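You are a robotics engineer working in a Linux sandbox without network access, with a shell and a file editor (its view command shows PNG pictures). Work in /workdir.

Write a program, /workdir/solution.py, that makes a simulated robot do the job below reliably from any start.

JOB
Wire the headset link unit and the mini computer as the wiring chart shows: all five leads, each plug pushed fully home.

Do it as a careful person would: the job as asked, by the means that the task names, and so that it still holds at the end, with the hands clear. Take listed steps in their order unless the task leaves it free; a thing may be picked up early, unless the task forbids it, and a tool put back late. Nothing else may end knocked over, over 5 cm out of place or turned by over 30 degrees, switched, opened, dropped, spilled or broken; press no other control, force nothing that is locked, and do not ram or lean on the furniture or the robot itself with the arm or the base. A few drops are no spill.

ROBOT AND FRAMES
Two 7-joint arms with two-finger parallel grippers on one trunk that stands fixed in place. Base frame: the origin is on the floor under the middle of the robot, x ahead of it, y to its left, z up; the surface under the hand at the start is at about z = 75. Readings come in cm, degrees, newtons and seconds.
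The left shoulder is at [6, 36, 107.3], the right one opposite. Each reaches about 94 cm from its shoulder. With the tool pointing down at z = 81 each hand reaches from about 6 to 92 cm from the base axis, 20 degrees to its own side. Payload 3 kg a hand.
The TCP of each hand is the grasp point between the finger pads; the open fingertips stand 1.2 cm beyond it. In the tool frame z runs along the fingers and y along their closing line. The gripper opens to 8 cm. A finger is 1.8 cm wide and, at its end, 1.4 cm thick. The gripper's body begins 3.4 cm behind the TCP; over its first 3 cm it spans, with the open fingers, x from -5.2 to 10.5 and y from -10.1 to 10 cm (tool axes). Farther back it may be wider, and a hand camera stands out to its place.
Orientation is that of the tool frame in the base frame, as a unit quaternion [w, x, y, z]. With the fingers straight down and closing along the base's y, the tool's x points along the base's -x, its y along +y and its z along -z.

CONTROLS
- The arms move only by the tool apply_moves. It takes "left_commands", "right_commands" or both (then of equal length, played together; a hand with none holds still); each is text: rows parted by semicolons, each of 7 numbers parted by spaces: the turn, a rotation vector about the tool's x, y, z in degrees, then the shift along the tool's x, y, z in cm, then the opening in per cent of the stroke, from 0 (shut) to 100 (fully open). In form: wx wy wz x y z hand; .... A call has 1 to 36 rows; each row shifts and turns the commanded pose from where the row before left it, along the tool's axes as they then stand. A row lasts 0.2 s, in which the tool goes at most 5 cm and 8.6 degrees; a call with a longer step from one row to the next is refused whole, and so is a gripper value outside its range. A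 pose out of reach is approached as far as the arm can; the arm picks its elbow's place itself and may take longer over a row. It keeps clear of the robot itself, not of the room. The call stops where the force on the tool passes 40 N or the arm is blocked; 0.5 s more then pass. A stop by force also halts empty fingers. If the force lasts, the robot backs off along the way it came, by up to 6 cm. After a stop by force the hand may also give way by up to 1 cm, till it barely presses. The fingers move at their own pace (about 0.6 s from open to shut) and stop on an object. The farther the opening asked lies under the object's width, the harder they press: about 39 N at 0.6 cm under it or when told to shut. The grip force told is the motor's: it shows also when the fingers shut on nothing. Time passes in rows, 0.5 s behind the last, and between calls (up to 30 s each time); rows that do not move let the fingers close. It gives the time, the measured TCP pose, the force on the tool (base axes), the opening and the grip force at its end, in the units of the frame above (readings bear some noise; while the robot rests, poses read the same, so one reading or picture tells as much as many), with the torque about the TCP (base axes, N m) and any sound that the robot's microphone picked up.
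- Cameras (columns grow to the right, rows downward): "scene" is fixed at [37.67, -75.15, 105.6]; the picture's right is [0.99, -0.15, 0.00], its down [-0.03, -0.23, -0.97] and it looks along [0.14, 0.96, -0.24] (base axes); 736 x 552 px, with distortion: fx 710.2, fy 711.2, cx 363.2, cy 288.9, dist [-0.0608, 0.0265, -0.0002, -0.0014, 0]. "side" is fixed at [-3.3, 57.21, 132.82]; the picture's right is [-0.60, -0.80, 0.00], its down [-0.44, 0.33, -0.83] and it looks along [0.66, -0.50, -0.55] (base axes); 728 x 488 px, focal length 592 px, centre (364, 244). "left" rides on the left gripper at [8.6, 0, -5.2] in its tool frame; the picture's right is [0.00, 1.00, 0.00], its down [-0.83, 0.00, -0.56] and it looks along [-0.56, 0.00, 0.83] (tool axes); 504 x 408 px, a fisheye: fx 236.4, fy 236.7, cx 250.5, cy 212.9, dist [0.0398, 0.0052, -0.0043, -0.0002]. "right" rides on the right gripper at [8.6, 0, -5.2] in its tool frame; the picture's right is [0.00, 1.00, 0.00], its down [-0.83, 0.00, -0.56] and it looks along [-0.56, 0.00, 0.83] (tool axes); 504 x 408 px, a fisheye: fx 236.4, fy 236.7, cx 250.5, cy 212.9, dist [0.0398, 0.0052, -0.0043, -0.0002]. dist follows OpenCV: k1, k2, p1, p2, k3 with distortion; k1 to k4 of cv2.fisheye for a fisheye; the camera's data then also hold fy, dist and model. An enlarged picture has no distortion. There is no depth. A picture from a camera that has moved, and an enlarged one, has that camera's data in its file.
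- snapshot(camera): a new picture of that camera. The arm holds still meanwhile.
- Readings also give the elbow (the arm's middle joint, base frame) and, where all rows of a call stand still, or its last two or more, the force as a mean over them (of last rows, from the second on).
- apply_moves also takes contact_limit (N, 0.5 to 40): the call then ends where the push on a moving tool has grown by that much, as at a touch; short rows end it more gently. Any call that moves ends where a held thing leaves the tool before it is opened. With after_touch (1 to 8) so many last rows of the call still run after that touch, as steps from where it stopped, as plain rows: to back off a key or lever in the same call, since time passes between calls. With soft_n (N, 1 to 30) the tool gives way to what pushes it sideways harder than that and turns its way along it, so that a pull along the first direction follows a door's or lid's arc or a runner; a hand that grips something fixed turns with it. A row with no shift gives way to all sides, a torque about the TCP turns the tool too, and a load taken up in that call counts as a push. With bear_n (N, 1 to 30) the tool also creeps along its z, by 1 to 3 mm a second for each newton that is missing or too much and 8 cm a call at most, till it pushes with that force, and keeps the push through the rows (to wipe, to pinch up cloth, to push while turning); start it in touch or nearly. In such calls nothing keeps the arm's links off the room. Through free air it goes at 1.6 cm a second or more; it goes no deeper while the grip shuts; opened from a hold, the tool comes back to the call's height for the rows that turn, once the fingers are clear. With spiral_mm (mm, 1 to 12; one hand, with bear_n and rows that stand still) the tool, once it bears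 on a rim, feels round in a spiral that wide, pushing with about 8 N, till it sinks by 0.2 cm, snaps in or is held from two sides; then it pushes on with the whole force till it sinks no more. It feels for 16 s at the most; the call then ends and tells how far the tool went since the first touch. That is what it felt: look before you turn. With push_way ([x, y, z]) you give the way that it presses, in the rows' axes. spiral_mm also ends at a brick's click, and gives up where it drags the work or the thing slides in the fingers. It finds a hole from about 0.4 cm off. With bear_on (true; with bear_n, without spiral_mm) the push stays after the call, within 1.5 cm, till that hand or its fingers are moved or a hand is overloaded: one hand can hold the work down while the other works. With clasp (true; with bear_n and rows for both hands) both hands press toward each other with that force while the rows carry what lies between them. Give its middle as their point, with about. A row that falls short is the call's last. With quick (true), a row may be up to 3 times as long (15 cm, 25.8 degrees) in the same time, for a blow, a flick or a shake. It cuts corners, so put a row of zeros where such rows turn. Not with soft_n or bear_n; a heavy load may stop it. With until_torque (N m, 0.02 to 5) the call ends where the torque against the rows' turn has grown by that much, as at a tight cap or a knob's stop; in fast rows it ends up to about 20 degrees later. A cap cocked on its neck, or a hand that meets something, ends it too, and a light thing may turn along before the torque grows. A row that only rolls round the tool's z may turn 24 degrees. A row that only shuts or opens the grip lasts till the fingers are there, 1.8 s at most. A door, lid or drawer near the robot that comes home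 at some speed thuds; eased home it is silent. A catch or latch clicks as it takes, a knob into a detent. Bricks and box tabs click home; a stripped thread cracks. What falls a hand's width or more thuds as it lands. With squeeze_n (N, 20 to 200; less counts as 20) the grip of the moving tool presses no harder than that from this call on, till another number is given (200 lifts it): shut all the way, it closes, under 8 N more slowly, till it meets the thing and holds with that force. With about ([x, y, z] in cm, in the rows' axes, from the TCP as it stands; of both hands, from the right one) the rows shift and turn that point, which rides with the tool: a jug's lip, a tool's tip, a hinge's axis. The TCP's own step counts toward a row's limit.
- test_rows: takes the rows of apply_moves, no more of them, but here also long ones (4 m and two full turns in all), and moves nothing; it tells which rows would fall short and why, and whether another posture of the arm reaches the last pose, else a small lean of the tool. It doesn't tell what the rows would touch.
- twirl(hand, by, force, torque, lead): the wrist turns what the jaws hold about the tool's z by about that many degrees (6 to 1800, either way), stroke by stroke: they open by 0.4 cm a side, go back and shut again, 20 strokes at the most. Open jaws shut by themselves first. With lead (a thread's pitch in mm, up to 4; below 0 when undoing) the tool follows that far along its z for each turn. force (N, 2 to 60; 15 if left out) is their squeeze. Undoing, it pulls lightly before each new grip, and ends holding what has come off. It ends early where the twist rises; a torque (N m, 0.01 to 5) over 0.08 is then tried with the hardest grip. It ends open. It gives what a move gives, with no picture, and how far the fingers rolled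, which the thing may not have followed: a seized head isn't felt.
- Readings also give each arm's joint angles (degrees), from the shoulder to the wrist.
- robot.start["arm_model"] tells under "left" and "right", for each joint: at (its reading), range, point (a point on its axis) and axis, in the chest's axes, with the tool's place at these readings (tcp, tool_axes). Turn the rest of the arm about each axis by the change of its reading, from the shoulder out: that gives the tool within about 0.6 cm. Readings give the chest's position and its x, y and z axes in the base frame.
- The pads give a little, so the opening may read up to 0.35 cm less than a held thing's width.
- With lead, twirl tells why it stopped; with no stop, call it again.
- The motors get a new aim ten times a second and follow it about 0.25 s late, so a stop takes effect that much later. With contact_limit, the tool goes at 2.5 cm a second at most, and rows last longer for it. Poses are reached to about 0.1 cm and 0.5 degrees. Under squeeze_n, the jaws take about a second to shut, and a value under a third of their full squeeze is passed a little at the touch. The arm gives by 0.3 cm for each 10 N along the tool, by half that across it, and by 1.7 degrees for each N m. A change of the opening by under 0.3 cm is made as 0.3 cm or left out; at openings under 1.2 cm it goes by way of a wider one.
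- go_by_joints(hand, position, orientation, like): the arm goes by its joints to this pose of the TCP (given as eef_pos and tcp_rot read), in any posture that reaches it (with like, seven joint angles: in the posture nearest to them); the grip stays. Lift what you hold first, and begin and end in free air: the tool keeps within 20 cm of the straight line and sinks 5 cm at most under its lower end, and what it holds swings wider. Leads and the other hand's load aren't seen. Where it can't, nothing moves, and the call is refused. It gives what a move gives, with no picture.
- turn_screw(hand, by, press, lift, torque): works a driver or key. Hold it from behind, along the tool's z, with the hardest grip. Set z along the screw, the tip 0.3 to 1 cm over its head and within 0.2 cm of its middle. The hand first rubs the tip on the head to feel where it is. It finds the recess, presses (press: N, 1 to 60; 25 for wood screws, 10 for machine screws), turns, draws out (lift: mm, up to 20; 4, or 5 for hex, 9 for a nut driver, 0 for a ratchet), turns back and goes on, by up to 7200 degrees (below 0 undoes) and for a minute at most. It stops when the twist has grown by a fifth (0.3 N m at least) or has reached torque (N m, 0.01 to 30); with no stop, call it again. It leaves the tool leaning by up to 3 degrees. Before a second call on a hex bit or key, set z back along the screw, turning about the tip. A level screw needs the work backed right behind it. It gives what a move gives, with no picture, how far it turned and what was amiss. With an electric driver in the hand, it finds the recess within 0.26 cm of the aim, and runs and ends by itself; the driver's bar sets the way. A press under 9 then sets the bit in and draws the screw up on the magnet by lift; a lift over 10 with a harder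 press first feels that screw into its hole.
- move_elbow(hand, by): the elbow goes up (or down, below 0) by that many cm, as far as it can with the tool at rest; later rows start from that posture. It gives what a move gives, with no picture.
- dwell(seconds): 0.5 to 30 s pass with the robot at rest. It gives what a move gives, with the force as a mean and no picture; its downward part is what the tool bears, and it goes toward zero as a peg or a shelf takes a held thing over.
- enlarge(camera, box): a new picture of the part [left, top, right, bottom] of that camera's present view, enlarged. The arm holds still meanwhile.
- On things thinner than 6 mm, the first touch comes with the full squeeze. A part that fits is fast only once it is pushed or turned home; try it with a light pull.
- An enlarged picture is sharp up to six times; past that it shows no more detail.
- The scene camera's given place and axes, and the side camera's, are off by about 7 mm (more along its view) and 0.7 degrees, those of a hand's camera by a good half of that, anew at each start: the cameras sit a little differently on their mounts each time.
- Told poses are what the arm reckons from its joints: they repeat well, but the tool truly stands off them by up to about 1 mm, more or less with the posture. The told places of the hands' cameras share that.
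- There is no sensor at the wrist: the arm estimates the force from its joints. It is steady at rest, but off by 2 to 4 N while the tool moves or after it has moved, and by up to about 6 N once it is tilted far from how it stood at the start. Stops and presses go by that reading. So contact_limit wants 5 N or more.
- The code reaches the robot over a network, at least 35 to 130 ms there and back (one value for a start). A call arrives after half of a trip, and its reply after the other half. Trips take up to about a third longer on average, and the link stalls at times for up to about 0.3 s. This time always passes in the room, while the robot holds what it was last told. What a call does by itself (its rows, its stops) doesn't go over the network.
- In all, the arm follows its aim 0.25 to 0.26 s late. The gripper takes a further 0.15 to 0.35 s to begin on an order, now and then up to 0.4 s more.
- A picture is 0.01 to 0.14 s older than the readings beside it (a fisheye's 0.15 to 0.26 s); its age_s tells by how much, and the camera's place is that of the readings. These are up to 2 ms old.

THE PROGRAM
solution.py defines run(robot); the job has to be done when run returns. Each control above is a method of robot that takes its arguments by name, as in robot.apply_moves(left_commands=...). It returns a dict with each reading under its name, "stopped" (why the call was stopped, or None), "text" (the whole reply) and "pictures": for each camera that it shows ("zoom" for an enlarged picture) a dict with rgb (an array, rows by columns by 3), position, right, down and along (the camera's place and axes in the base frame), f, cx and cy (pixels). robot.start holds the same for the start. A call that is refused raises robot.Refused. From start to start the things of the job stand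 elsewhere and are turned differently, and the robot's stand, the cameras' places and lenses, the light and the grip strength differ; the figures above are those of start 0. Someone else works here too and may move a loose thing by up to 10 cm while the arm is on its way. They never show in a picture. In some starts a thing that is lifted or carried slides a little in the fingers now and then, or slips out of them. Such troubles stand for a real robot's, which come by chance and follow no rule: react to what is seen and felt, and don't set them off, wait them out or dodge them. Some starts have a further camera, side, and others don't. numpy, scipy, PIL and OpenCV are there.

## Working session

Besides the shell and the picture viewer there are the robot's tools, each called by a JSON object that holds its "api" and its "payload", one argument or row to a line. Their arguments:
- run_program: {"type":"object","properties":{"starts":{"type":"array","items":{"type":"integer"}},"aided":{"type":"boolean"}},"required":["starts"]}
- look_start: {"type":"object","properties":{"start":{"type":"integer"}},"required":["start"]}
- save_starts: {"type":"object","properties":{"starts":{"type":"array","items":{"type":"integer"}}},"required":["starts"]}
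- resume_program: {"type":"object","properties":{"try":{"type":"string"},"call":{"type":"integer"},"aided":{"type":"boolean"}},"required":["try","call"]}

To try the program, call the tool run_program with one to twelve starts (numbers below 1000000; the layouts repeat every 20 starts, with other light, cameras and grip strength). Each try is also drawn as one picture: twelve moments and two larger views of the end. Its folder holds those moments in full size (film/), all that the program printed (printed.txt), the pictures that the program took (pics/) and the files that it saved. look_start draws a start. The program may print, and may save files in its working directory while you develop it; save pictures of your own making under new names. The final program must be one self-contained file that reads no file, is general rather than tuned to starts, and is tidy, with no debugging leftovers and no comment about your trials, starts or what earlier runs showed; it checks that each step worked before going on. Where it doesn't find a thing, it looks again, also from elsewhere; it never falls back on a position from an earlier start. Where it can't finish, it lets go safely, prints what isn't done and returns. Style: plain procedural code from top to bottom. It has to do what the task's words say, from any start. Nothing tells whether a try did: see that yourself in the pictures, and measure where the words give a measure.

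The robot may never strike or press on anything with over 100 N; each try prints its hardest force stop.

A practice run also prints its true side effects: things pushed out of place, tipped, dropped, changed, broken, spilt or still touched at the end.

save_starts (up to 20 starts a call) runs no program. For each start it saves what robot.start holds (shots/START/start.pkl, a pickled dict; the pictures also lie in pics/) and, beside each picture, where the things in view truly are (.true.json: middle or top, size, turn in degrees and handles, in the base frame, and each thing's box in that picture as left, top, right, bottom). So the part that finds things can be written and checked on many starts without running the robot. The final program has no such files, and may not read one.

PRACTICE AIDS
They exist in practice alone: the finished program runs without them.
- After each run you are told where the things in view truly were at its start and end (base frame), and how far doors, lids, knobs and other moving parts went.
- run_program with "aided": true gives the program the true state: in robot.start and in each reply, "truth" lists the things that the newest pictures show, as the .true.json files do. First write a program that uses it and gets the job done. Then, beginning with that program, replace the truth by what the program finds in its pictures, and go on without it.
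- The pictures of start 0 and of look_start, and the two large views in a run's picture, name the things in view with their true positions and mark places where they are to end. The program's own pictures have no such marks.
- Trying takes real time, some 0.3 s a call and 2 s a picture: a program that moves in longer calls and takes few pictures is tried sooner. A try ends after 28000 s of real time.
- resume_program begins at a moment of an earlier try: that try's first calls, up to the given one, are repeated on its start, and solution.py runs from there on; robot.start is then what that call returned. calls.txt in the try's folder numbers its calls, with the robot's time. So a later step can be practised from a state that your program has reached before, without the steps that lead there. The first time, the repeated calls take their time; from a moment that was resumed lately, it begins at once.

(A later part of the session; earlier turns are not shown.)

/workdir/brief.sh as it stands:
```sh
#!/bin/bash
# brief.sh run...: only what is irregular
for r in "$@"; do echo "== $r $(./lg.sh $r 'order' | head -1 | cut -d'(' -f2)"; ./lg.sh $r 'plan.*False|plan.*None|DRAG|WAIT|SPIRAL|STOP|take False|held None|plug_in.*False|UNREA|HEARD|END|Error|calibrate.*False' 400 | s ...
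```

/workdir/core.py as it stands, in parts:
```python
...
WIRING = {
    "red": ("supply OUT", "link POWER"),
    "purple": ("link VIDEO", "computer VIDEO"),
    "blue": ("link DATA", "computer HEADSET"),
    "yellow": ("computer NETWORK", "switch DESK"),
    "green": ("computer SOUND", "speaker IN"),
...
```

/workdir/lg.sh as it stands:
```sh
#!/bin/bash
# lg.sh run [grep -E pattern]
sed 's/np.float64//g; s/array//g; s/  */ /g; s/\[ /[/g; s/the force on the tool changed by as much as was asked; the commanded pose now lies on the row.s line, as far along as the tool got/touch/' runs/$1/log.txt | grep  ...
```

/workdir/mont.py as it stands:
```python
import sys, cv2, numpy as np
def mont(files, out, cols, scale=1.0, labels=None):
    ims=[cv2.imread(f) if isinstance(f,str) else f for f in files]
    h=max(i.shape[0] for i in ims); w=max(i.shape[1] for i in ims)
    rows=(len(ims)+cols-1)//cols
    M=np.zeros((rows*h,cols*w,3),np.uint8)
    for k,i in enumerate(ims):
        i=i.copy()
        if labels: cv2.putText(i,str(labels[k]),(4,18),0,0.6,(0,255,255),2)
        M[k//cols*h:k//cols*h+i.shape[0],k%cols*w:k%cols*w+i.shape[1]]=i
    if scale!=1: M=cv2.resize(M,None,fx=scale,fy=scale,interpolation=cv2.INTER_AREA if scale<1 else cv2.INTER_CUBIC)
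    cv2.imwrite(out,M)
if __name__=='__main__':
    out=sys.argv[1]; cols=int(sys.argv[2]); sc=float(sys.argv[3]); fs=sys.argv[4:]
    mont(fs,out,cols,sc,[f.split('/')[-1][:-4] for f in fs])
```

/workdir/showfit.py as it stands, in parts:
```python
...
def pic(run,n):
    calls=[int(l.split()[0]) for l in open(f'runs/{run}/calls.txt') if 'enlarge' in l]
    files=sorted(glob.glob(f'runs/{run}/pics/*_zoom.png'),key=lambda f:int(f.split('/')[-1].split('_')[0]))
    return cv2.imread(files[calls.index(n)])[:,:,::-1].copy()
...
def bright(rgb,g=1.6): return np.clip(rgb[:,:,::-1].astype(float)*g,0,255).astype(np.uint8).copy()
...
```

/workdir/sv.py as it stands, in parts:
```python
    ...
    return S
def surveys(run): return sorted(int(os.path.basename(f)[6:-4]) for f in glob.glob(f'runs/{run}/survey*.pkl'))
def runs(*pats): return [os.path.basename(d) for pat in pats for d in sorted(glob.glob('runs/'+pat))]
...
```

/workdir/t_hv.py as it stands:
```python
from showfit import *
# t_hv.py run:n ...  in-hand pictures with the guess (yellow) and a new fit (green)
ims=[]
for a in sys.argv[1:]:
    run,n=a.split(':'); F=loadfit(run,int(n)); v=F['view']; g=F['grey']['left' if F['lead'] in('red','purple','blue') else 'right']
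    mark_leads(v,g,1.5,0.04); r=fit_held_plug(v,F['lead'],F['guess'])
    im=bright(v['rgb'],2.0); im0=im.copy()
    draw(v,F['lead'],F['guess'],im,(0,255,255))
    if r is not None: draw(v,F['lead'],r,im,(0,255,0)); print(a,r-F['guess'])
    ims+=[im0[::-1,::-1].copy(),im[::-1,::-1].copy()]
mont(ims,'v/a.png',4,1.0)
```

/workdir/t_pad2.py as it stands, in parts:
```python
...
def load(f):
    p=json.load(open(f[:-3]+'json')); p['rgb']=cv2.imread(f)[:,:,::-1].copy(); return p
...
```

```bash
cd /workdir && W=130 ./brief.sh 021_start237 021_start256 021_start236 021_start241 021_start249 021_start253 021_start213 021_start218 021_start211 021_start247 | grep -v END; cat runs/01[67]_*/log.txt runs/021_*/log.txt | grep inspect | sed 's/[][]//g' | awk '{k=$4" "$5; n[k]++; s[k]+=$6; q[k]+=$6*$6; if($6>m[k]||n[k]==1)m[k]=$6; if($6<l[k]||n[k]==1)l[k]=$6} END{for(k in n) printf "%s n=%d mean %.3f sd %.3f min %.2f max %.2f\n",k,n[k],s[k]/n[k],sqrt(q[k]/n[k]-(s[k]/n[k])^2),l[k],m[k]}'
```

```text
== 021_start237 'blue', 'purple', 'red', 'yellow', 'green') 1
== 021_start256 'red', 'purple', 'blue', 'yellow', 'green') 36
 70.7 #68 WAIT red {'red' 'purple'}
 79.5 #76 WAIT purple {'purple' 'blue' 'red' 'purple'}
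  unreachable x1
== 021_start236 'red', 'purple', 'blue', 'yellow', 'green') 21
 66.5 #63 WAIT red {'red' 'purple'}
 76.1 #71 WAIT purple {'purple' 'blue' 'red' 'purple'}
== 021_start241 'purple', 'red', 'blue', 'yellow', 'green') 29
 107.8 #94 WAIT purple {'purple' 'red'}
 202.1 #167 WAIT blue {'blue' 'purple' 'purple' 'red'}
 255.1 #208 plan link DATA -8.9 3.9 1.6 43.  29.  0.  2.8 0.16 False
 292.8 #237 plan link DATA -6.8 6.3 1.5 6.1 14.8 0.  3.4 -2.34 False
 292.8 #238 DRAG blue behind 8.5 score 2.9 -14.1 5. 15.4 -5.5 -0.6 -20.  from -6.1 6.3 6.1 to -11.6 2.9 -13.9
 323.9 #255 plan link DATA -10.9 6.3 1.6 14.7 18.  0.  3.4 -2.34 False
 323.9 #256 DRAG blue behind 5.5 score 3.7 -15.3 5. 18.6 -2.1 -2.1 -20.  from -10.1 6.5 14.7 to -12. 2.5 -5.3
 353.6 #273 plan link DATA -11.3 4.3 1.6 43.4 29.  0.  4.2 -0.7 False
 353.6 #274 DRAG blue behind 3.5 score 4.1 -13.3 4.3 15.9 -2. -2.2 -20.  from -10.1 5.3 17.4 to -12. 1.9 -2.6
 381.6 #290 plan link DATA -10.6 3.9 1.6 26.8 29.  0.  3.5 -0.25 False
 402.1 #305 HEARD 'heard: snap'
 522.9 #393 STOP right 'right hand OOR: row 8 row 8: joint 6 at its end ; short by 0.6 cm and 0.0 degrees' -23.09 -17.58 4.75 0.51
 522.9 #393 take False -1.56 0.08 3.11 2.81 1.2 62 27 -33 165 4 -33 32
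  unreachable x1
== 021_start249 'purple', 'red', 'blue', 'yellow', 'green') 15
 432.7 #321 plan computer SOUND -10.4 -19.8 1.6 -27.6 18.  0.  2.8 -2.34 False
== 021_start253 'red', 'purple', 'blue', 'yellow', 'green') 18
 166.6 #133 WAIT purple {'purple' 'blue'}
 255.1 #202 plan link VIDEO -16.9 9.  1.6 6.1 18.  0.  3.7 -2.41 False
 255.1 #203 plan computer VIDEO -16.4 3.1 1.6 4.1 18.  0.  3.7 -2.38 False
 255.1 #204 DRAG purple behind 4.5 score 3.5 -20. 2.9 4.7 -8. -0.6 0.  from -15.6 3.2 4.1 to -23.6 2.6 4.1
 291.0 #221 plan link VIDEO -16.9 9.  1.6 5.1 18.  0.  3.7 -2.35 False
== 021_start213 'red', 'purple', 'blue', 'yellow', 'green') 16
 175.5 #137 WAIT purple {'purple' 'blue'}
 264.0 #204 plan link VIDEO -16.9 9.1 1.6 5.9 18.  0.  3.7 -2.39 False
 264.0 #205 plan computer VIDEO -16.6 3.1 1.6 3.9 24.  0.  3.7 -2.38 False
 264.0 #206 DRAG purple behind 4.5 score 3.7 -20. 2.9 4.1 7.2 -3.5 -20.  from -15.6 3.2 3.9 to -8.6 -1.8 -16.1
 294.7 #222 plan link VIDEO -16.9 9.1 1.6 6.3 18.  0.  3.7 -2.39 False
 333.4 #251 plan link VIDEO -14.9 13.4 1.3 61.6 0.  0.  3.8 -2.15 False
 333.4 #251 DRAG None
== 021_start218 'red', 'blue', 'purple', 'yellow', 'green') 5
 100.3 #87 STOP left 'left hand OOR: row 1 row 1: joint 5 6 at its end ; short by 3.5 cm and 1.0 degrees' -9.08 22.09 21.78 -0.23 
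== 021_start211 'red', 'purple', 'blue', 'yellow', 'green') 15
 253.6 #196 plan computer VIDEO -15.9 9.6 1.6 10.9 18.  0.  3.7 -2.35 False
== 021_start247 'red', 'purple', 'blue', 'yellow', 'green') 26
 154.8 #132 WAIT purple {'purple' 'blue'}
 241.3 #200 plan link VIDEO None
 241.3 #200 plan computer VIDEO None
 241.3 #201 DRAG purple behind 4.5 score 3.9 -20.3 9.3 -7.1 0.9 8. 0.  from -15.9 8.8 -6.1 to -15. 16.7 -6.1
 311.7 #247 plan computer VIDEO -15.4 5.2 1.6 -75.9 24.  0.  4.2 -1.76 False
 311.7 #248 DRAG purple behind 6.5 score 2.3 -17.9 9.9 -62.4 -3.6 7.1 45.  from -15. 4.3 -62.9 to -15.5 15.1 -17.9
 345.6 #265 plan computer VIDEO -16.9 11.6 1.6 -58.1 18.  0.  3.7 1.13 False
 345.6 #266 DRAG purple behind 3.5 score 4.0 -18.3 13.9 -56.8 -0.1 3. 45.  from -16.5 10.9 -58.1 to -15. 16.1 -13.1
 376.0 #283 plan computer VIDEO -14.2 11.7 1.6 -62.  18.  0.  4.2 0.86 False
 511.1 #383 plan computer SOUND None
 511.1 #383 plan speaker IN None
 511.1 #384 DRAG green behind 3.5 score 4.2 -13.3 -23.9 4.8 -1.3 -2.7 0.  from -9.8 -23.6 4.3 to -11.1 -26.3 4.3
link DATA n=34 mean 0.020 sd 0.052 min -0.08 max 0.14
supply OUT n=34 mean -0.022 sd 0.062 min -0.13 max 0.11
computer SOUND n=34 mean 0.022 sd 0.048 min -0.05 max 0.13
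speaker IN n=34 mean 0.019 sd 0.060 min -0.11 max 0.12
link POWER n=34 mean -0.031 sd 0.044 min -0.11 max 0.09
computer NETWORK n=34 mean 0.056 sd 0.062 min -0.05 max 0.21
switch DESK n=34 mean 0.062 sd 0.047 min -0.04 max 0.16
computer HEADSET n=34 mean 0.021 sd 0.061 min -0.13 max 0.20
link VIDEO n=34 mean -0.038 sd 0.028 min -0.10 max 0.05
computer VIDEO n=34 mean -0.023 sd 0.045 min -0.12 max 0.14
```

```bash
cd /workdir && ./lg.sh 021_start256 '#2[0-7][0-9] ' 170 | tail -n +3; for r in runs/01[67]_* runs/021_*; do ./lg.sh ${r#runs/} 'state red in \[[^]]+\]' 50 | sed -E 's/.*in (\[[^]]*\]).*/\1/' | tr '\n' ' '; ./lg.sh ${r#runs/} 'inspect (supply|link POWER)' | awk '{printf "%s ",$6}'; echo $r; done; cat runs/01[67]_*/log.txt runs/021_*/log.txt | grep '  push' | sed -E 's/.*F \[ *(-?[0-9]+)\..*/\1/' | sort -n | uniq -c | awk '{printf "%s:%s ",$2,$1}'
```

```text
 245.8 #200 order ('red', 'yellow', 'green') 0
 252.7 #206 survey left [13.14 36.2 0. ] r0+2 p1+0 b0+1
 252.7 #206 state red in [] [-20.1 22.1 1. -33.5 5.6 -11.1] [-16.7 27.2 0.7 -35.1 3.7 2.1] todo ['supply OUT', 'link POWER']
 252.7 #207 plan supply OUT (([-17.3, 27.6, 1.6, -35.1, 18. , 0. ]), (2.9), (1.2), True)
 256.8 #209 near [0.17 -0.04 -0. 0.31 -0.24 -0.04] support 0.96
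 263.2 #213 take True [-0.15 0.06 0.02] 1.22 1.3 -12 30 32 150 33 -16 -54
 266.7 #215 held [0.18 0.05 0.04 -0.02 0.19 -0.5 ]
 266.7 #215 socket supply OUT [-0.02 0.04] width 1.22
 276.3 #226 push 0.60:1 0.28:1 0.14:3 0.16:6 0.11:11 0.24:11 0.18:14* -0.00:21 F [11. -3. -3.] 32 33 -17 128 37 5 -18
 276.3 #226 plug_in supply OUT True
 291.8 #231 posture left -48 -44 63 135 40 73 -7
 297.4 #237 survey left [13.14 40. 0. ] r1+1 p1+0 b0+1
 297.4 #237 state red in [0.02] [-19.3 21.1 0.7 -83.1 -0.9 -1.2] todo ['link POWER']
 297.4 #238 plan link POWER (([-19.4, 21.9, 1.6, -83.1, 18. , 0. ]), (2.9), (1.2), True)
 302.8 #240 near [0.06 -0.15 -0. 0.94 -0.21 -0. ] support 0.96
 309.0 #244 take True [0.12 0.05 -0.05] 1.23 1.3 -15 30 35 148 18 0 -86
 314.3 #246 held [0.08 0.05 0.04 -0.02 -0.32 -0.2 ]
 314.3 #246 socket link POWER [-0.02 0.04] width 1.23
 323.9 #257 push 0.63:1 0.20:2 0.17:4 0.13:6 0.23:8 0.22:8* 0.07:14 0.00:20 F [-4. 1. -1.] 32 34 -13 124 2 6 21
 323.9 #257 plug_in link POWER True
 338.9 #262 posture left -48 -44 63 135 40 73 -7
 344.5 #268 survey left [13.1 40.06 0. ] r2+0 p1+0 b0+1
 344.5 #268 state red in [0.03 -0.07] todo []
 344.5 #268 order ('yellow', 'green') 0
 349.7 #271 posture right -50 -42 55 140 35 71 -16
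 355.1 #277 survey right [-25.02 -2.03 0. ] y0+2 g0+1
 355.1 #277 state yellow in [] [-7.2 -16. 0.8 -36.5 2.7 -3.9] [-3.6 -11. 0.8 -36.2 1.5 2.4] todo ['computer NETWORK', 'switch DESK']
 355.1 #278 plan computer NETWORK (([-4.8, -10.3, 1.6, -23.2, 29. , 0. ]), (3.7), (0.6), True)
[-0.03] [0.28 -0.09] [-0.04 [-0.06 runs/016_start1
[-0.1] [0.12 -0.09] [-0. [-0.05 runs/016_start11
[-0.17] [0.15 -0.12] [0.05 [0.01 runs/016_start12
[0.16] [0.15 -0.08] [-0.01 [-0.05 runs/016_start13
[-0.34] [0.12 -0.23] [0.01 [0.01 runs/016_start14
[0.14] [0.12 -0.11] [-0.06 [-0.06 runs/016_start15
[0.25] [0.25 -0.09] [-0.08 [-0.06 runs/016_start16
[-0.09] [0.28 -0.06] [-0.01 [-0.07 runs/016_start17
[-0.03] [0.11 -0.02] [0.11 [0.06 runs/016_start18
[-0.02] [0.22 0.04] [-0.13 [-0.11 runs/016_start7
[0.16] [0.13 -0.09] [0.06 [0.03 runs/017_start22
[0.2] [0.17 -0.11] [-0.13 [-0.08 runs/017_start25
[-0.07] [0.08 -0.09] [-0.1 [-0.04 runs/017_start27
[0.19] [0.17 -0.05] [-0.09 [0. runs/017_start33
runs/017_start35
[-0.06] [0.22 -0.03] [-0.07 [-0.03 runs/017_start40
[-0.] [0.24 -0.01] [0.01 [-0.01 runs/017_start43
[0.08] [0.36 0.12] [0.01 [-0.05 runs/017_start44
[0.22] [0.15 -0.07] [-0.06 [-0.03 runs/017_start46
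[-0.07] [0.17 -0.05] [-0.01 [-0.04 runs/017_start48
[-0.04] [0.15 -0.11] [-0.07 [-0.07 runs/017_start49
[-0.12] [0.13 -0.22] [-0.02 [0.02 [-0.03 [-0.04 runs/017_start59
[-0.06] [0.2 -0.09] [-0.03 [0. runs/021_start211
[0.16] [0.12 -0.09] [0.02 [-0.01 runs/021_start213
[-0.04] [0.3 -0.02] [-0.09 [-0.1 runs/021_start218
[-0.07] [0.24 -0.13] [-0.03 [-0.03 runs/021_start219
[0.29] [0.29 -0.09] [-0.06 [-0.08 runs/021_start236
[-0.08] [0.2 -0.08] [-0.01 [0.01 runs/021_start237
[-0.09] [0.09 -0.09] [0.05 [0.01 runs/021_start241
[-0.17] [0.11 -0.15] [-0.03 [-0.06 runs/021_start247
[-0.11] [0.2 -0.09] [0.11 [0.09 runs/021_start249
[0.22] [0.22 -0.08] [-0.04 [-0.04 runs/021_start253
[0.02] [0.03 -0.07] [0.11 [-0.06 runs/021_start256
[0.21] [0.16 -0.08] [-0.08 [-0.07 runs/021_start35
-16:1 -13:1 -10:2 -9:4 -8:9 -7:10 -6:11 -5:18 -4:24 -3:25 -2:63 -1:46 -0:13 0:21 1:21 2:25 3:16 4:10 5:4 6:6 7:1 11:3 
```

```bash
cd /workdir && python3 - <<'E'
from showfit import *
ims=[]
for run,n in (('021_start256',405),('021_start256',407),('021_start249',None),('021_start35',408)):
    if n is None:
        import re
        n=int(re.search(r'#(\d+)  inspect supply',open(f'runs/{run}/log.txt').read())[1])
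    im=pic(run,n); ims.append(bright(im,1.7)[::-1,::-1].copy())
mont(ims,'v/a.png',4,0.9,['256 supply','256 POWER','249 supply','35 DATA'])
E
grep -h '  push' runs/01[67]_*/log.txt runs/021_*/log.txt | grep -E 'F \[ *(11|7|6)\.' | sed 's/  */ /g' | cut -c1-170
```

```text
 596.8 #443 push 0.63:0 0.28:0 0.13:4 0.13:6 0.27:6 0.11:11 0.11:18 0.23:16 0.21:19* 0.01:27 F [11. 0. -3.] -100 -69 112 109 78 58 -23
 395.6 #308 push 0.70:-0 0.11:2 0.28:2 0.17:6 0.16:10 0.18:9 0.18:13* 0.00:20 F [ 6. -0. -1.] -104 -54 130 113 69 28 -18
 356.4 #265 push 0.55:2 0.11:6 0.06:12 0.20:14 0.16:15 0.27:16* 0.00:21 F [11. -3. -4.] 31 33 -12 124 -2 6 24
 311.7 #238 push 0.54:3 0.11:7 0.09:13 0.18:16 0.02:25 0.37:20* 0.00:27 F [ 6. -3. -5.] -118 -52 136 108 62 26 -20
 350.1 #266 push 0.61:2 0.14:7 0.02:13 0.18:16 0.16:16 0.34:16* 0.01:25 F [ 6. -2. -2.] -130 -53 132 102 51 49 -22
 278.6 #210 push 0.62:1 0.11:4 0.14:8 0.14:12 0.06:17 0.43:12* -0.00:22 F [ 6. -1. -5.] -87 -63 118 118 84 38 -19
 400.6 #301 push 0.68:0 0.20:2 0.19:4 0.18:8 0.13:11 0.14:14 0.24:13 0.16:17* -0.00:23 F [ 6. 5. -3.] -96 -51 130 118 67 25 -11
 450.8 #338 push 0.67:2 0.14:3 0.12:6 0.27:7 0.15:11 0.07:16 0.07:20 0.20:17 0.25:20* 0.00:29 F [ 6. 2. -5.] -135 -32 162 129 -2 5 33
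 230.1 #191 push 0.67:-1 0.12:4 0.16:8 0.16:12 0.18:13 0.24:15* 0.01:22 F [ 7. -7. -6.] -105 -53 130 115 70 27 -20
 276.3 #226 push 0.60:1 0.28:1 0.14:3 0.16:6 0.11:11 0.24:11 0.18:14* -0.00:21 F [11. -3. -3.] 32 33 -17 128 37 5 -18
```

View /workdir/v/a.png

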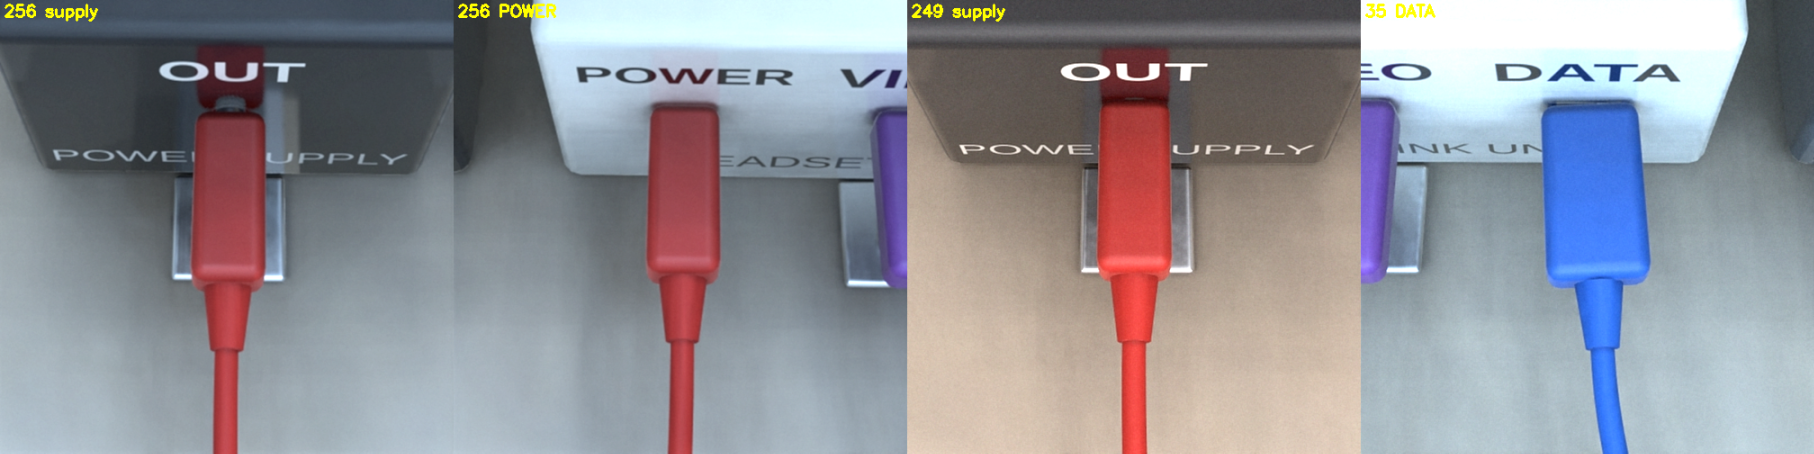

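```bash
cd /workdir && for r in runs/01[67]_* runs/021_*; do ./lg.sh ${r#runs/} 'inspect' | head -10 | sed 's/[][]//g' | awk '{printf "%6.2f",$6}'; echo "  ${r#runs/}"; done; grep -h "def ease_off" -A3 src/60_work.py
```

```text
 -0.04 -0.06 -0.02 -0.02  0.04 -0.01 -0.02  0.03  0.01 -0.04  016_start1
 -0.00 -0.05 -0.03 -0.03 -0.03 -0.00  0.02  0.08 -0.00  0.02  016_start11
  0.05  0.01  0.05  0.06  0.05  0.07  0.21  0.13  0.10  0.10  016_start12
 -0.01 -0.05 -0.03 -0.03 -0.03  0.05  0.05  0.04 -0.03 -0.07  016_start13
  0.01  0.01 -0.02 -0.02  0.06  0.00  0.06  0.08  0.04  0.04  016_start14
 -0.06 -0.06 -0.02 -0.01 -0.03  0.03  0.07  0.06  0.08  0.07  016_start15
 -0.08 -0.06 -0.05 -0.04 -0.01  0.04  0.05  0.03 -0.02 -0.00  016_start16
 -0.01 -0.07 -0.04 -0.06  0.04 -0.08  0.06  0.01  0.00 -0.04  016_start17
  0.11  0.06 -0.06 -0.04 -0.01  0.10  0.07  0.07 -0.01  0.07  016_start18
 -0.13 -0.11 -0.05  0.01 -0.03  0.05  0.01  0.07 -0.01  0.01  016_start7
  0.06  0.03 -0.05 -0.12  0.06 -0.13 -0.04  0.01 -0.05  0.00  017_start22
 -0.13 -0.08 -0.05 -0.03 -0.00 -0.01  0.07  0.09  0.09  0.07  017_start25
 -0.10 -0.04 -0.04 -0.03  0.01 -0.00  0.16  0.13  0.08  0.03  017_start27
 -0.09  0.00 -0.05 -0.02 -0.03 -0.02  0.02  0.06  0.00  0.09  017_start33
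  017_start35
 -0.07 -0.03 -0.06 -0.05 -0.04  0.03  0.16  0.12  0.13 -0.05  017_start40
  0.01 -0.01 -0.07 -0.03  0.04 -0.05  0.00  0.07  0.02  0.06  017_start43
  0.01 -0.05 -0.08 -0.07  0.12  0.20  0.18  0.16  0.08  0.08  017_start44
 -0.06 -0.03 -0.02 -0.03  0.02  0.00  0.02  0.01  0.00  0.00  017_start46
 -0.01 -0.04 -0.02 -0.01 -0.02 -0.05  0.07  0.04  0.01  0.05  017_start48
 -0.07 -0.07 -0.06 -0.02  0.02  0.02  0.08  0.02  0.06  0.05  017_start49
 -0.02  0.02 -0.02  0.05  0.00  0.12  0.06  0.07  0.02  0.06  017_start59
 -0.03  0.00 -0.04 -0.06 -0.05  0.05  0.01  0.01 -0.02 -0.11  021_start211
  0.02 -0.01  0.01 -0.03  0.10  0.01  0.14  0.05  0.03  0.04  021_start213
 -0.09 -0.10 -0.10 -0.08  0.08  0.07  0.00  0.06  0.02  0.04  021_start218
 -0.03 -0.03 -0.02  0.14 -0.01  0.02  0.12  0.13  0.07  0.09  021_start219
 -0.06 -0.08 -0.06 -0.04  0.01  0.00 -0.01 -0.01 -0.02 -0.03  021_start236
 -0.01  0.01 -0.02 -0.02  0.08  0.07  0.08  0.06  0.02 -0.04  021_start237
  0.05  0.01 -0.02 -0.04  0.14 -0.02  0.06  0.09  0.05 -0.00  021_start241
 -0.03 -0.06 -0.02  0.03 -0.01  0.03  0.01  0.06 -0.05 -0.06  021_start247
  0.11  0.09 -0.01  0.02  0.13  0.07  0.12  0.14  0.08  0.05  021_start249
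 -0.04 -0.04 -0.09 -0.09 -0.08 -0.09 -0.02 -0.04 -0.05 -0.09  021_start253
  0.11 -0.06 -0.02 -0.01  0.01  0.02 -0.05  0.03 -0.02  0.12  021_start256
 -0.08 -0.07 -0.06 -0.05  0.03  0.03  0.07  0.13  0.08  0.10  021_start35
def ease_off(job, hand):
    move(job, hand, shifted(job["aim"][hand], x=read_pose(job, hand)[0] - job["aim"][hand][0] - 0.03))
```

```bash
cd /workdir && ./lg.sh 021_start219 '#(22[4-9]|2[3-9][0-9]|3[0-5][0-9]) ' 165 | grep -v -E 'survey|socket link|near'; ls runs/021_start219/fit2* | tr '\n' ' '
```

```text
 300.5 #225 state blue in [0.12] [-5.2 5.7 0.5 9.4 4.2 -1.5] todo ['link DATA']
 300.5 #226 plan link DATA (([-6. , 5.5, 1.6, 9.4, 18. , 0. ]), (3.4), (-2.35), False)
 300.5 #226 DRAG None
 311.0 #232 take True [-0.03 0.05 0.05] 1.68 1.8 -92 -66 126 106 69 33 8
 314.2 #234 held [0.34 -0.04 -0.22 0.15 -11.27 -0.73]
 316.1 #236 held [0.06 0.01 -0.01 0.01 0.19 -0.19]
 326.9 #247 STOP left stopped in row 1 (left hand): the force on the tool passed its limit at 43 N (the readings are from after the stop); the commanded pose is now 
 327.8 #248 push 0.63:2 0.13:4 0.08:10 0.13:11 0.13:15 0.01:23 0.25:24 0.01:32 -0.00:3 F [-6. 0. 4.] -97 -59 129 113 81 18 -21
 331.0 #251 held [-0.01 0.01 0.02 -0.02 0.65 0.24]
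 341.6 #262 push 0.67:4 0.08:5 0.12:10 0.10:13 0.10:18 0.17:20 0.05:29 0.01:34 F [-7. 2. 2.] -97 -59 129 113 83 18 -23
 344.7 #265 held [-0.03 -0.02 -0.01 0.02 0.19 0.05]
 355.2 #276 push 0.60:1 0.17:6 0.08:13 0.12:16 0.12:19 0.01:28 0.19:29 0.04:36 F [-8. 1. -0.] -97 -59 129 113 82 19 -22
 358.3 #278 plug_in link DATA False
 363.0 #281 STOP left stopped in row 6 (left hand): touch [-7.51 5.25 5.82 8.97 18.13 0.05] goal [-6.03 5.54 1.77 9.37 18. 0. ] F [-6.7 1.42 1.2 ] -88 -61 122 111 65
 377.8 #290 state blue in [0.17] [-4.8 5.2 0.7 6.3 0.5 -1.1] todo ['link DATA']
 377.8 #291 plan link DATA (([-5.7, 5.1, 1.6, 6.3, 18. , 0. ]), (2.8), (0.74), False)
 377.8 #292 DRAG blue behind 3.5 score 3.9 [-8. 4.8 3.9] [-5.5 -0.6 -20. ] from [-4.8 5.2 6.3] to [-10.4 3.4 -13.7]
 389.4 #297 take True [-0.03 0.01 -0.01] 0.43 0.37 -99 -62 128 101 63 52 4
 408.6 #307 state blue in [0.16] [-3.9 5.1 0.6 9.4 -0.7 -0.1] todo ['link DATA']
 408.6 #307 plan link DATA None
 408.6 #308 DRAG blue behind 11.5 score 3.5 [-14.1 6.6 -19.1] [-7.9 -1.3 0. ] from [-3.9 5.1 9.4] to [-11.8 3.8 9.4]
 419.4 #313 take True [-0.09 0.01 0. ] 0.2 0.37 -93 -53 130 115 62 44 -21
 443.0 #324 state blue in [0.13] [-9. 4.7 0.5 18.8 -4. 1.1] todo ['link DATA']
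 443.0 #325 plan link DATA (([-9.1, 4.7, 1.3, 18.8, 0. , 0. ]), (2.3), (-0.01), True)
 453.5 #331 take True [0. 0.01 0.08] 1.72 1.8 -97 -62 127 103 64 52 18
 456.8 #333 held [0.16 -0.02 0.07 0.03 -0.9 -0.11]
 466.4 #343 push 0.52:4 0.12:7 0.13:12 0.07:16 0.15:18 0.34:20* 0.01:28 F [-13. 3. 2.] -108 -59 126 99 58 55 -7
 466.4 #343 plug_in link DATA True
 483.8 #353 state blue in [0.02 0.19] todo []
 483.8 #353 order ('yellow', 'green') 0
 491.6 #356 posture right -49 -42 55 141 36 71 -16
runs/021_start219/fit205.pkl runs/021_start219/fit228.pkl runs/021_start219/fit234.pkl runs/021_start219/fit236.pkl runs/021_start219/fit251.pkl runs/021_start219/fit265.pkl 
```

```bash
cd /workdir && python3 t_hv.py 021_start219:234 021_start219:251
```

```text
021_start219:234 [  0.34  -0.04  -0.22   0.15 -11.27  -0.73]
021_start219:251 [-0.01  0.01  0.02 -0.02  0.65  0.24]
```

View /workdir/v/a.png

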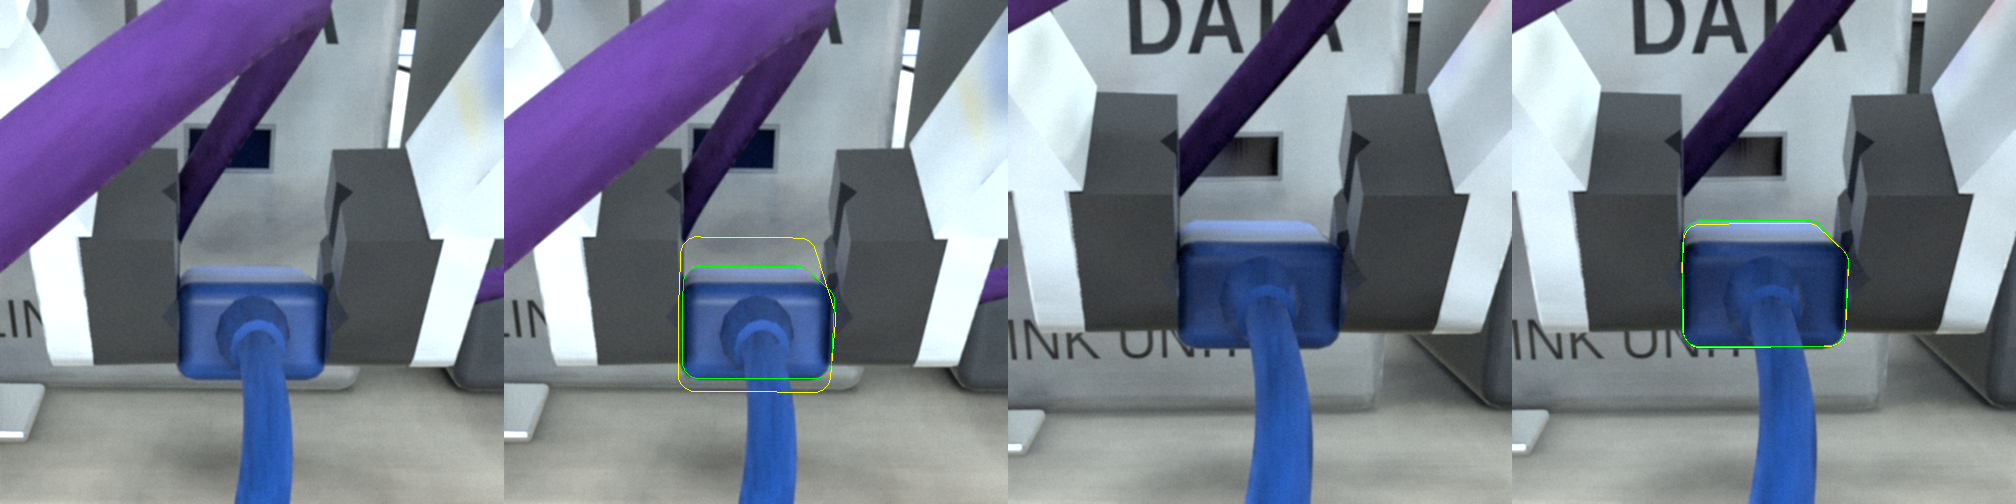

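```bash
cd /workdir && cat > t_dr.py <<'E'
import glob,re,pickle,numpy as np,cv2
from core import *
np.set_printoptions(suppress=True,linewidth=200,precision=1,floatmode='fixed')
num=lambda s:np.array(re.findall(r'-?\d+\.?\d*',s),float)
pts=[]
for run in sorted(glob.glob('runs/01[5-7]_*')+glob.glob('runs/02*')):
    sv=sorted(glob.glob(run+'/survey*.pkl')); ns=[int(f[-7:-4]) for f in sv]
    if not sv: continue
    S={n:pickle.load(open(f,'rb'))['scene'] for n,f in zip(ns,sv)}
    L=open(run+'/log.txt').read().split('\n')
    for l in L:
        m=re.search(r'#(\d+)  state (\w+)',l)
        if m and int(m[1]) in S:
            s=S[int(m[1])]; lead=m[2]
            if len(s['sitting'][lead])==1 and len(s['loose'][lead])==1:
                (k,a),=s['sitting'][lead].items(); p=s['loose'][lead][0]; sg=1 if k==WIRING[lead][1] else -1
                pts.append((p[0],sg*(p[1]-a[1]),sg*p[3]))
        m=re.search(r'#(\d+)  DRAG (\w+) behind (\S+) score \S+ \[(.*?)\] \[(.*?)\] from \[(.*?)\] to \[(.*?)\]',l)
        if m:
            n=int(m[1]); lead=m[2]; b=S[max(k for k in ns if k<=n)]; later=[k for k in ns if k>n]
            if not later or not b['sitting'][lead]: continue
            a=S[later[0]]['loose'][lead]
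            if not a: continue
            (k,an),=b['sitting'][lead].items(); sg=1 if k==WIRING[lead][1] else -1
            f=lambda p:np.array([p[0],sg*(p[1]-an[1]),sg*p[2]])
            print('%-13s %-6s b%4.1f'%(run[5:],lead,float(m[3])),'from',f(num(m[6])),'aim',f(num(m[7])),'got',f(a[0][[0,1,3]]))
P=np.array(pts); print(len(P))
im=np.full((520,520,3),255,np.uint8)
for v in range(0,26,2): cv2.line(im,(0,v*20),(520,v*20),(225,)*3); cv2.line(im,(v*20,0),(v*20,520),(225,)*3); cv2.putText(im,str(-v),(0,v*20),0,.35,0); cv2.putText(im,str(v-6),(v*20,10),0,.35,0)
for x,y,a in P:
    c=np.array([(y+6)*20,-x*20]); cv2.circle(im,tuple(c.astype(int)),2,(0,0,255),-1); cv2.line(im,tuple(c.astype(int)),tuple((c+10*np.array([np.sin(np.radians(a)),-np.cos(np.radians(a))])).astype(int)),(255,0,0))
cv2.imwrite('v/a.png',im)
E
python3 t_dr.py | sed 's/  */ /g'
```

```text
015_start10 blue b11.5 from [-7.2 6.6 19.4] aim [-6.6 9.5 19.4] got [-6.1 8.0 14.5]
015_start2 blue b10.5 from [-13.9 10.7 45.2] aim [-9.3 10.2 25.2] got [-12.0 13.1 59.1]
015_start2 blue b 5.5 from [-12.0 13.1 59.1] aim [-6.5 9.7 14.1] got [-6.5 9.8 14.3]
016_start1 blue b 8.5 from [-6.0 4.8 6.2] aim [-11.6 1.3 -13.8] got [-9.7 4.8 12.9]
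016_start1 blue b 5.5 from [-9.7 4.8 12.9] aim [-11.8 0.9 -7.1] got [-9.5 3.6 13.1]
016_start1 blue b 4.5 from [-9.5 3.6 13.1] aim [-12.3 1.4 -6.9] got [-9.8 4.0 15.8]
016_start12 purple b 3.5 from [-18.2 8.4 -35.7] aim [-22.4 3.0 -15.7] got [-23.2 6.2 42.9]
016_start15 yellow b 4.5 from [-14.9 23.5 62.5] aim [-8.3 14.3 17.5] got [-12.4 21.1 74.6]
016_start7 purple b 6.5 from [-14.5 13.0 60.8] aim [-15.3 2.2 15.8] got [-10.9 11.6 44.8]
017_start22 blue b10.5 from [-13.7 10.8 44.5] aim [-9.1 10.3 24.5] got [-12.0 13.2 59.6]
017_start22 blue b 4.5 from [-12.0 13.2 59.6] aim [-7.0 10.4 14.6] got [-7.1 10.4 14.5]
017_start25 purple b14.5 from [ -4.4 4.9 -17.1] aim [-7.8 9.1 2.9] got [-9.1 13.8 39.8]
017_start25 purple b 5.5 from [-8.6 13.9 38.8] aim [-5.9 10.0 18.8] got [-6.0 10.2 18.9]
017_start27 purple b 7.5 from [-14.5 13.4 60.8] aim [-12.6 11.6 15.8] got [-13.4 14.0 54.1]
017_start27 purple b 8.5 from [-13.4 14.0 54.1] aim [-11.2 11.4 9.1] got [-12.8 13.3 46.6]
017_start44 purple b11.5 from [-6.8 7.5 22.5] aim [-8.0 10.2 22.5] got [-6.7 9.0 22.8]
017_start44 green b 4.5 from [-16.3 17.4 56.5] aim [-14.8 6.7 11.5] got [-15.3 9.2 59.3]
017_start48 blue b13.5 from [-4.6 5.4 5.9] aim [-7.8 9.8 5.9] got [-8.2 8.0 24.8]
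017_start59 blue b 6.5 from [-5.3 3.9 8.2] aim [-11.1 0.9 -11.8] got [-6.6 3.8 14.3]
017_start59 blue b 3.5 from [-6.6 3.8 14.3] aim [-11.8 1.2 -5.7] got [-6.6 4.1 21.0]
017_start59 blue b 4.5 from [-6.6 4.2 21.0] aim [-11.5 0.7 1.0] got [-6.2 3.1 8.3]
021_start219 blue b 3.5 from [-4.8 3.6 6.3] aim [-10.4 1.8 -13.7] got [-3.9 3.5 9.4]
021_start219 blue b11.5 from [-3.9 3.5 9.4] aim [-11.8 2.2 9.4] got [-9.0 3.1 18.8]
021_start241 blue b 8.5 from [-6.1 4.7 6.1] aim [-11.6 1.3 -13.9] got [-10.1 5.0 14.7]
021_start241 blue b 5.5 from [-10.1 4.9 14.7] aim [-12.0 0.9 -5.3] got [-10.1 3.7 17.4]
021_start241 blue b 3.5 from [-10.1 3.7 17.4] aim [-12.0 0.3 -2.6] got [-9.3 3.1 13.8]
021_start247 purple b 6.5 from [-15.0 13.2 62.9] aim [-15.5 2.4 17.9] got [-16.5 6.6 58.1]
021_start247 purple b 3.5 from [-16.5 6.6 58.1] aim [-15.0 1.4 13.1] got [-13.8 6.4 49.0]
021_start35 yellow b 5.5 from [-14.6 23.5 32.0] aim [-13.3 11.6 -13.0] got [-15.9 16.4 76.8]
216
```

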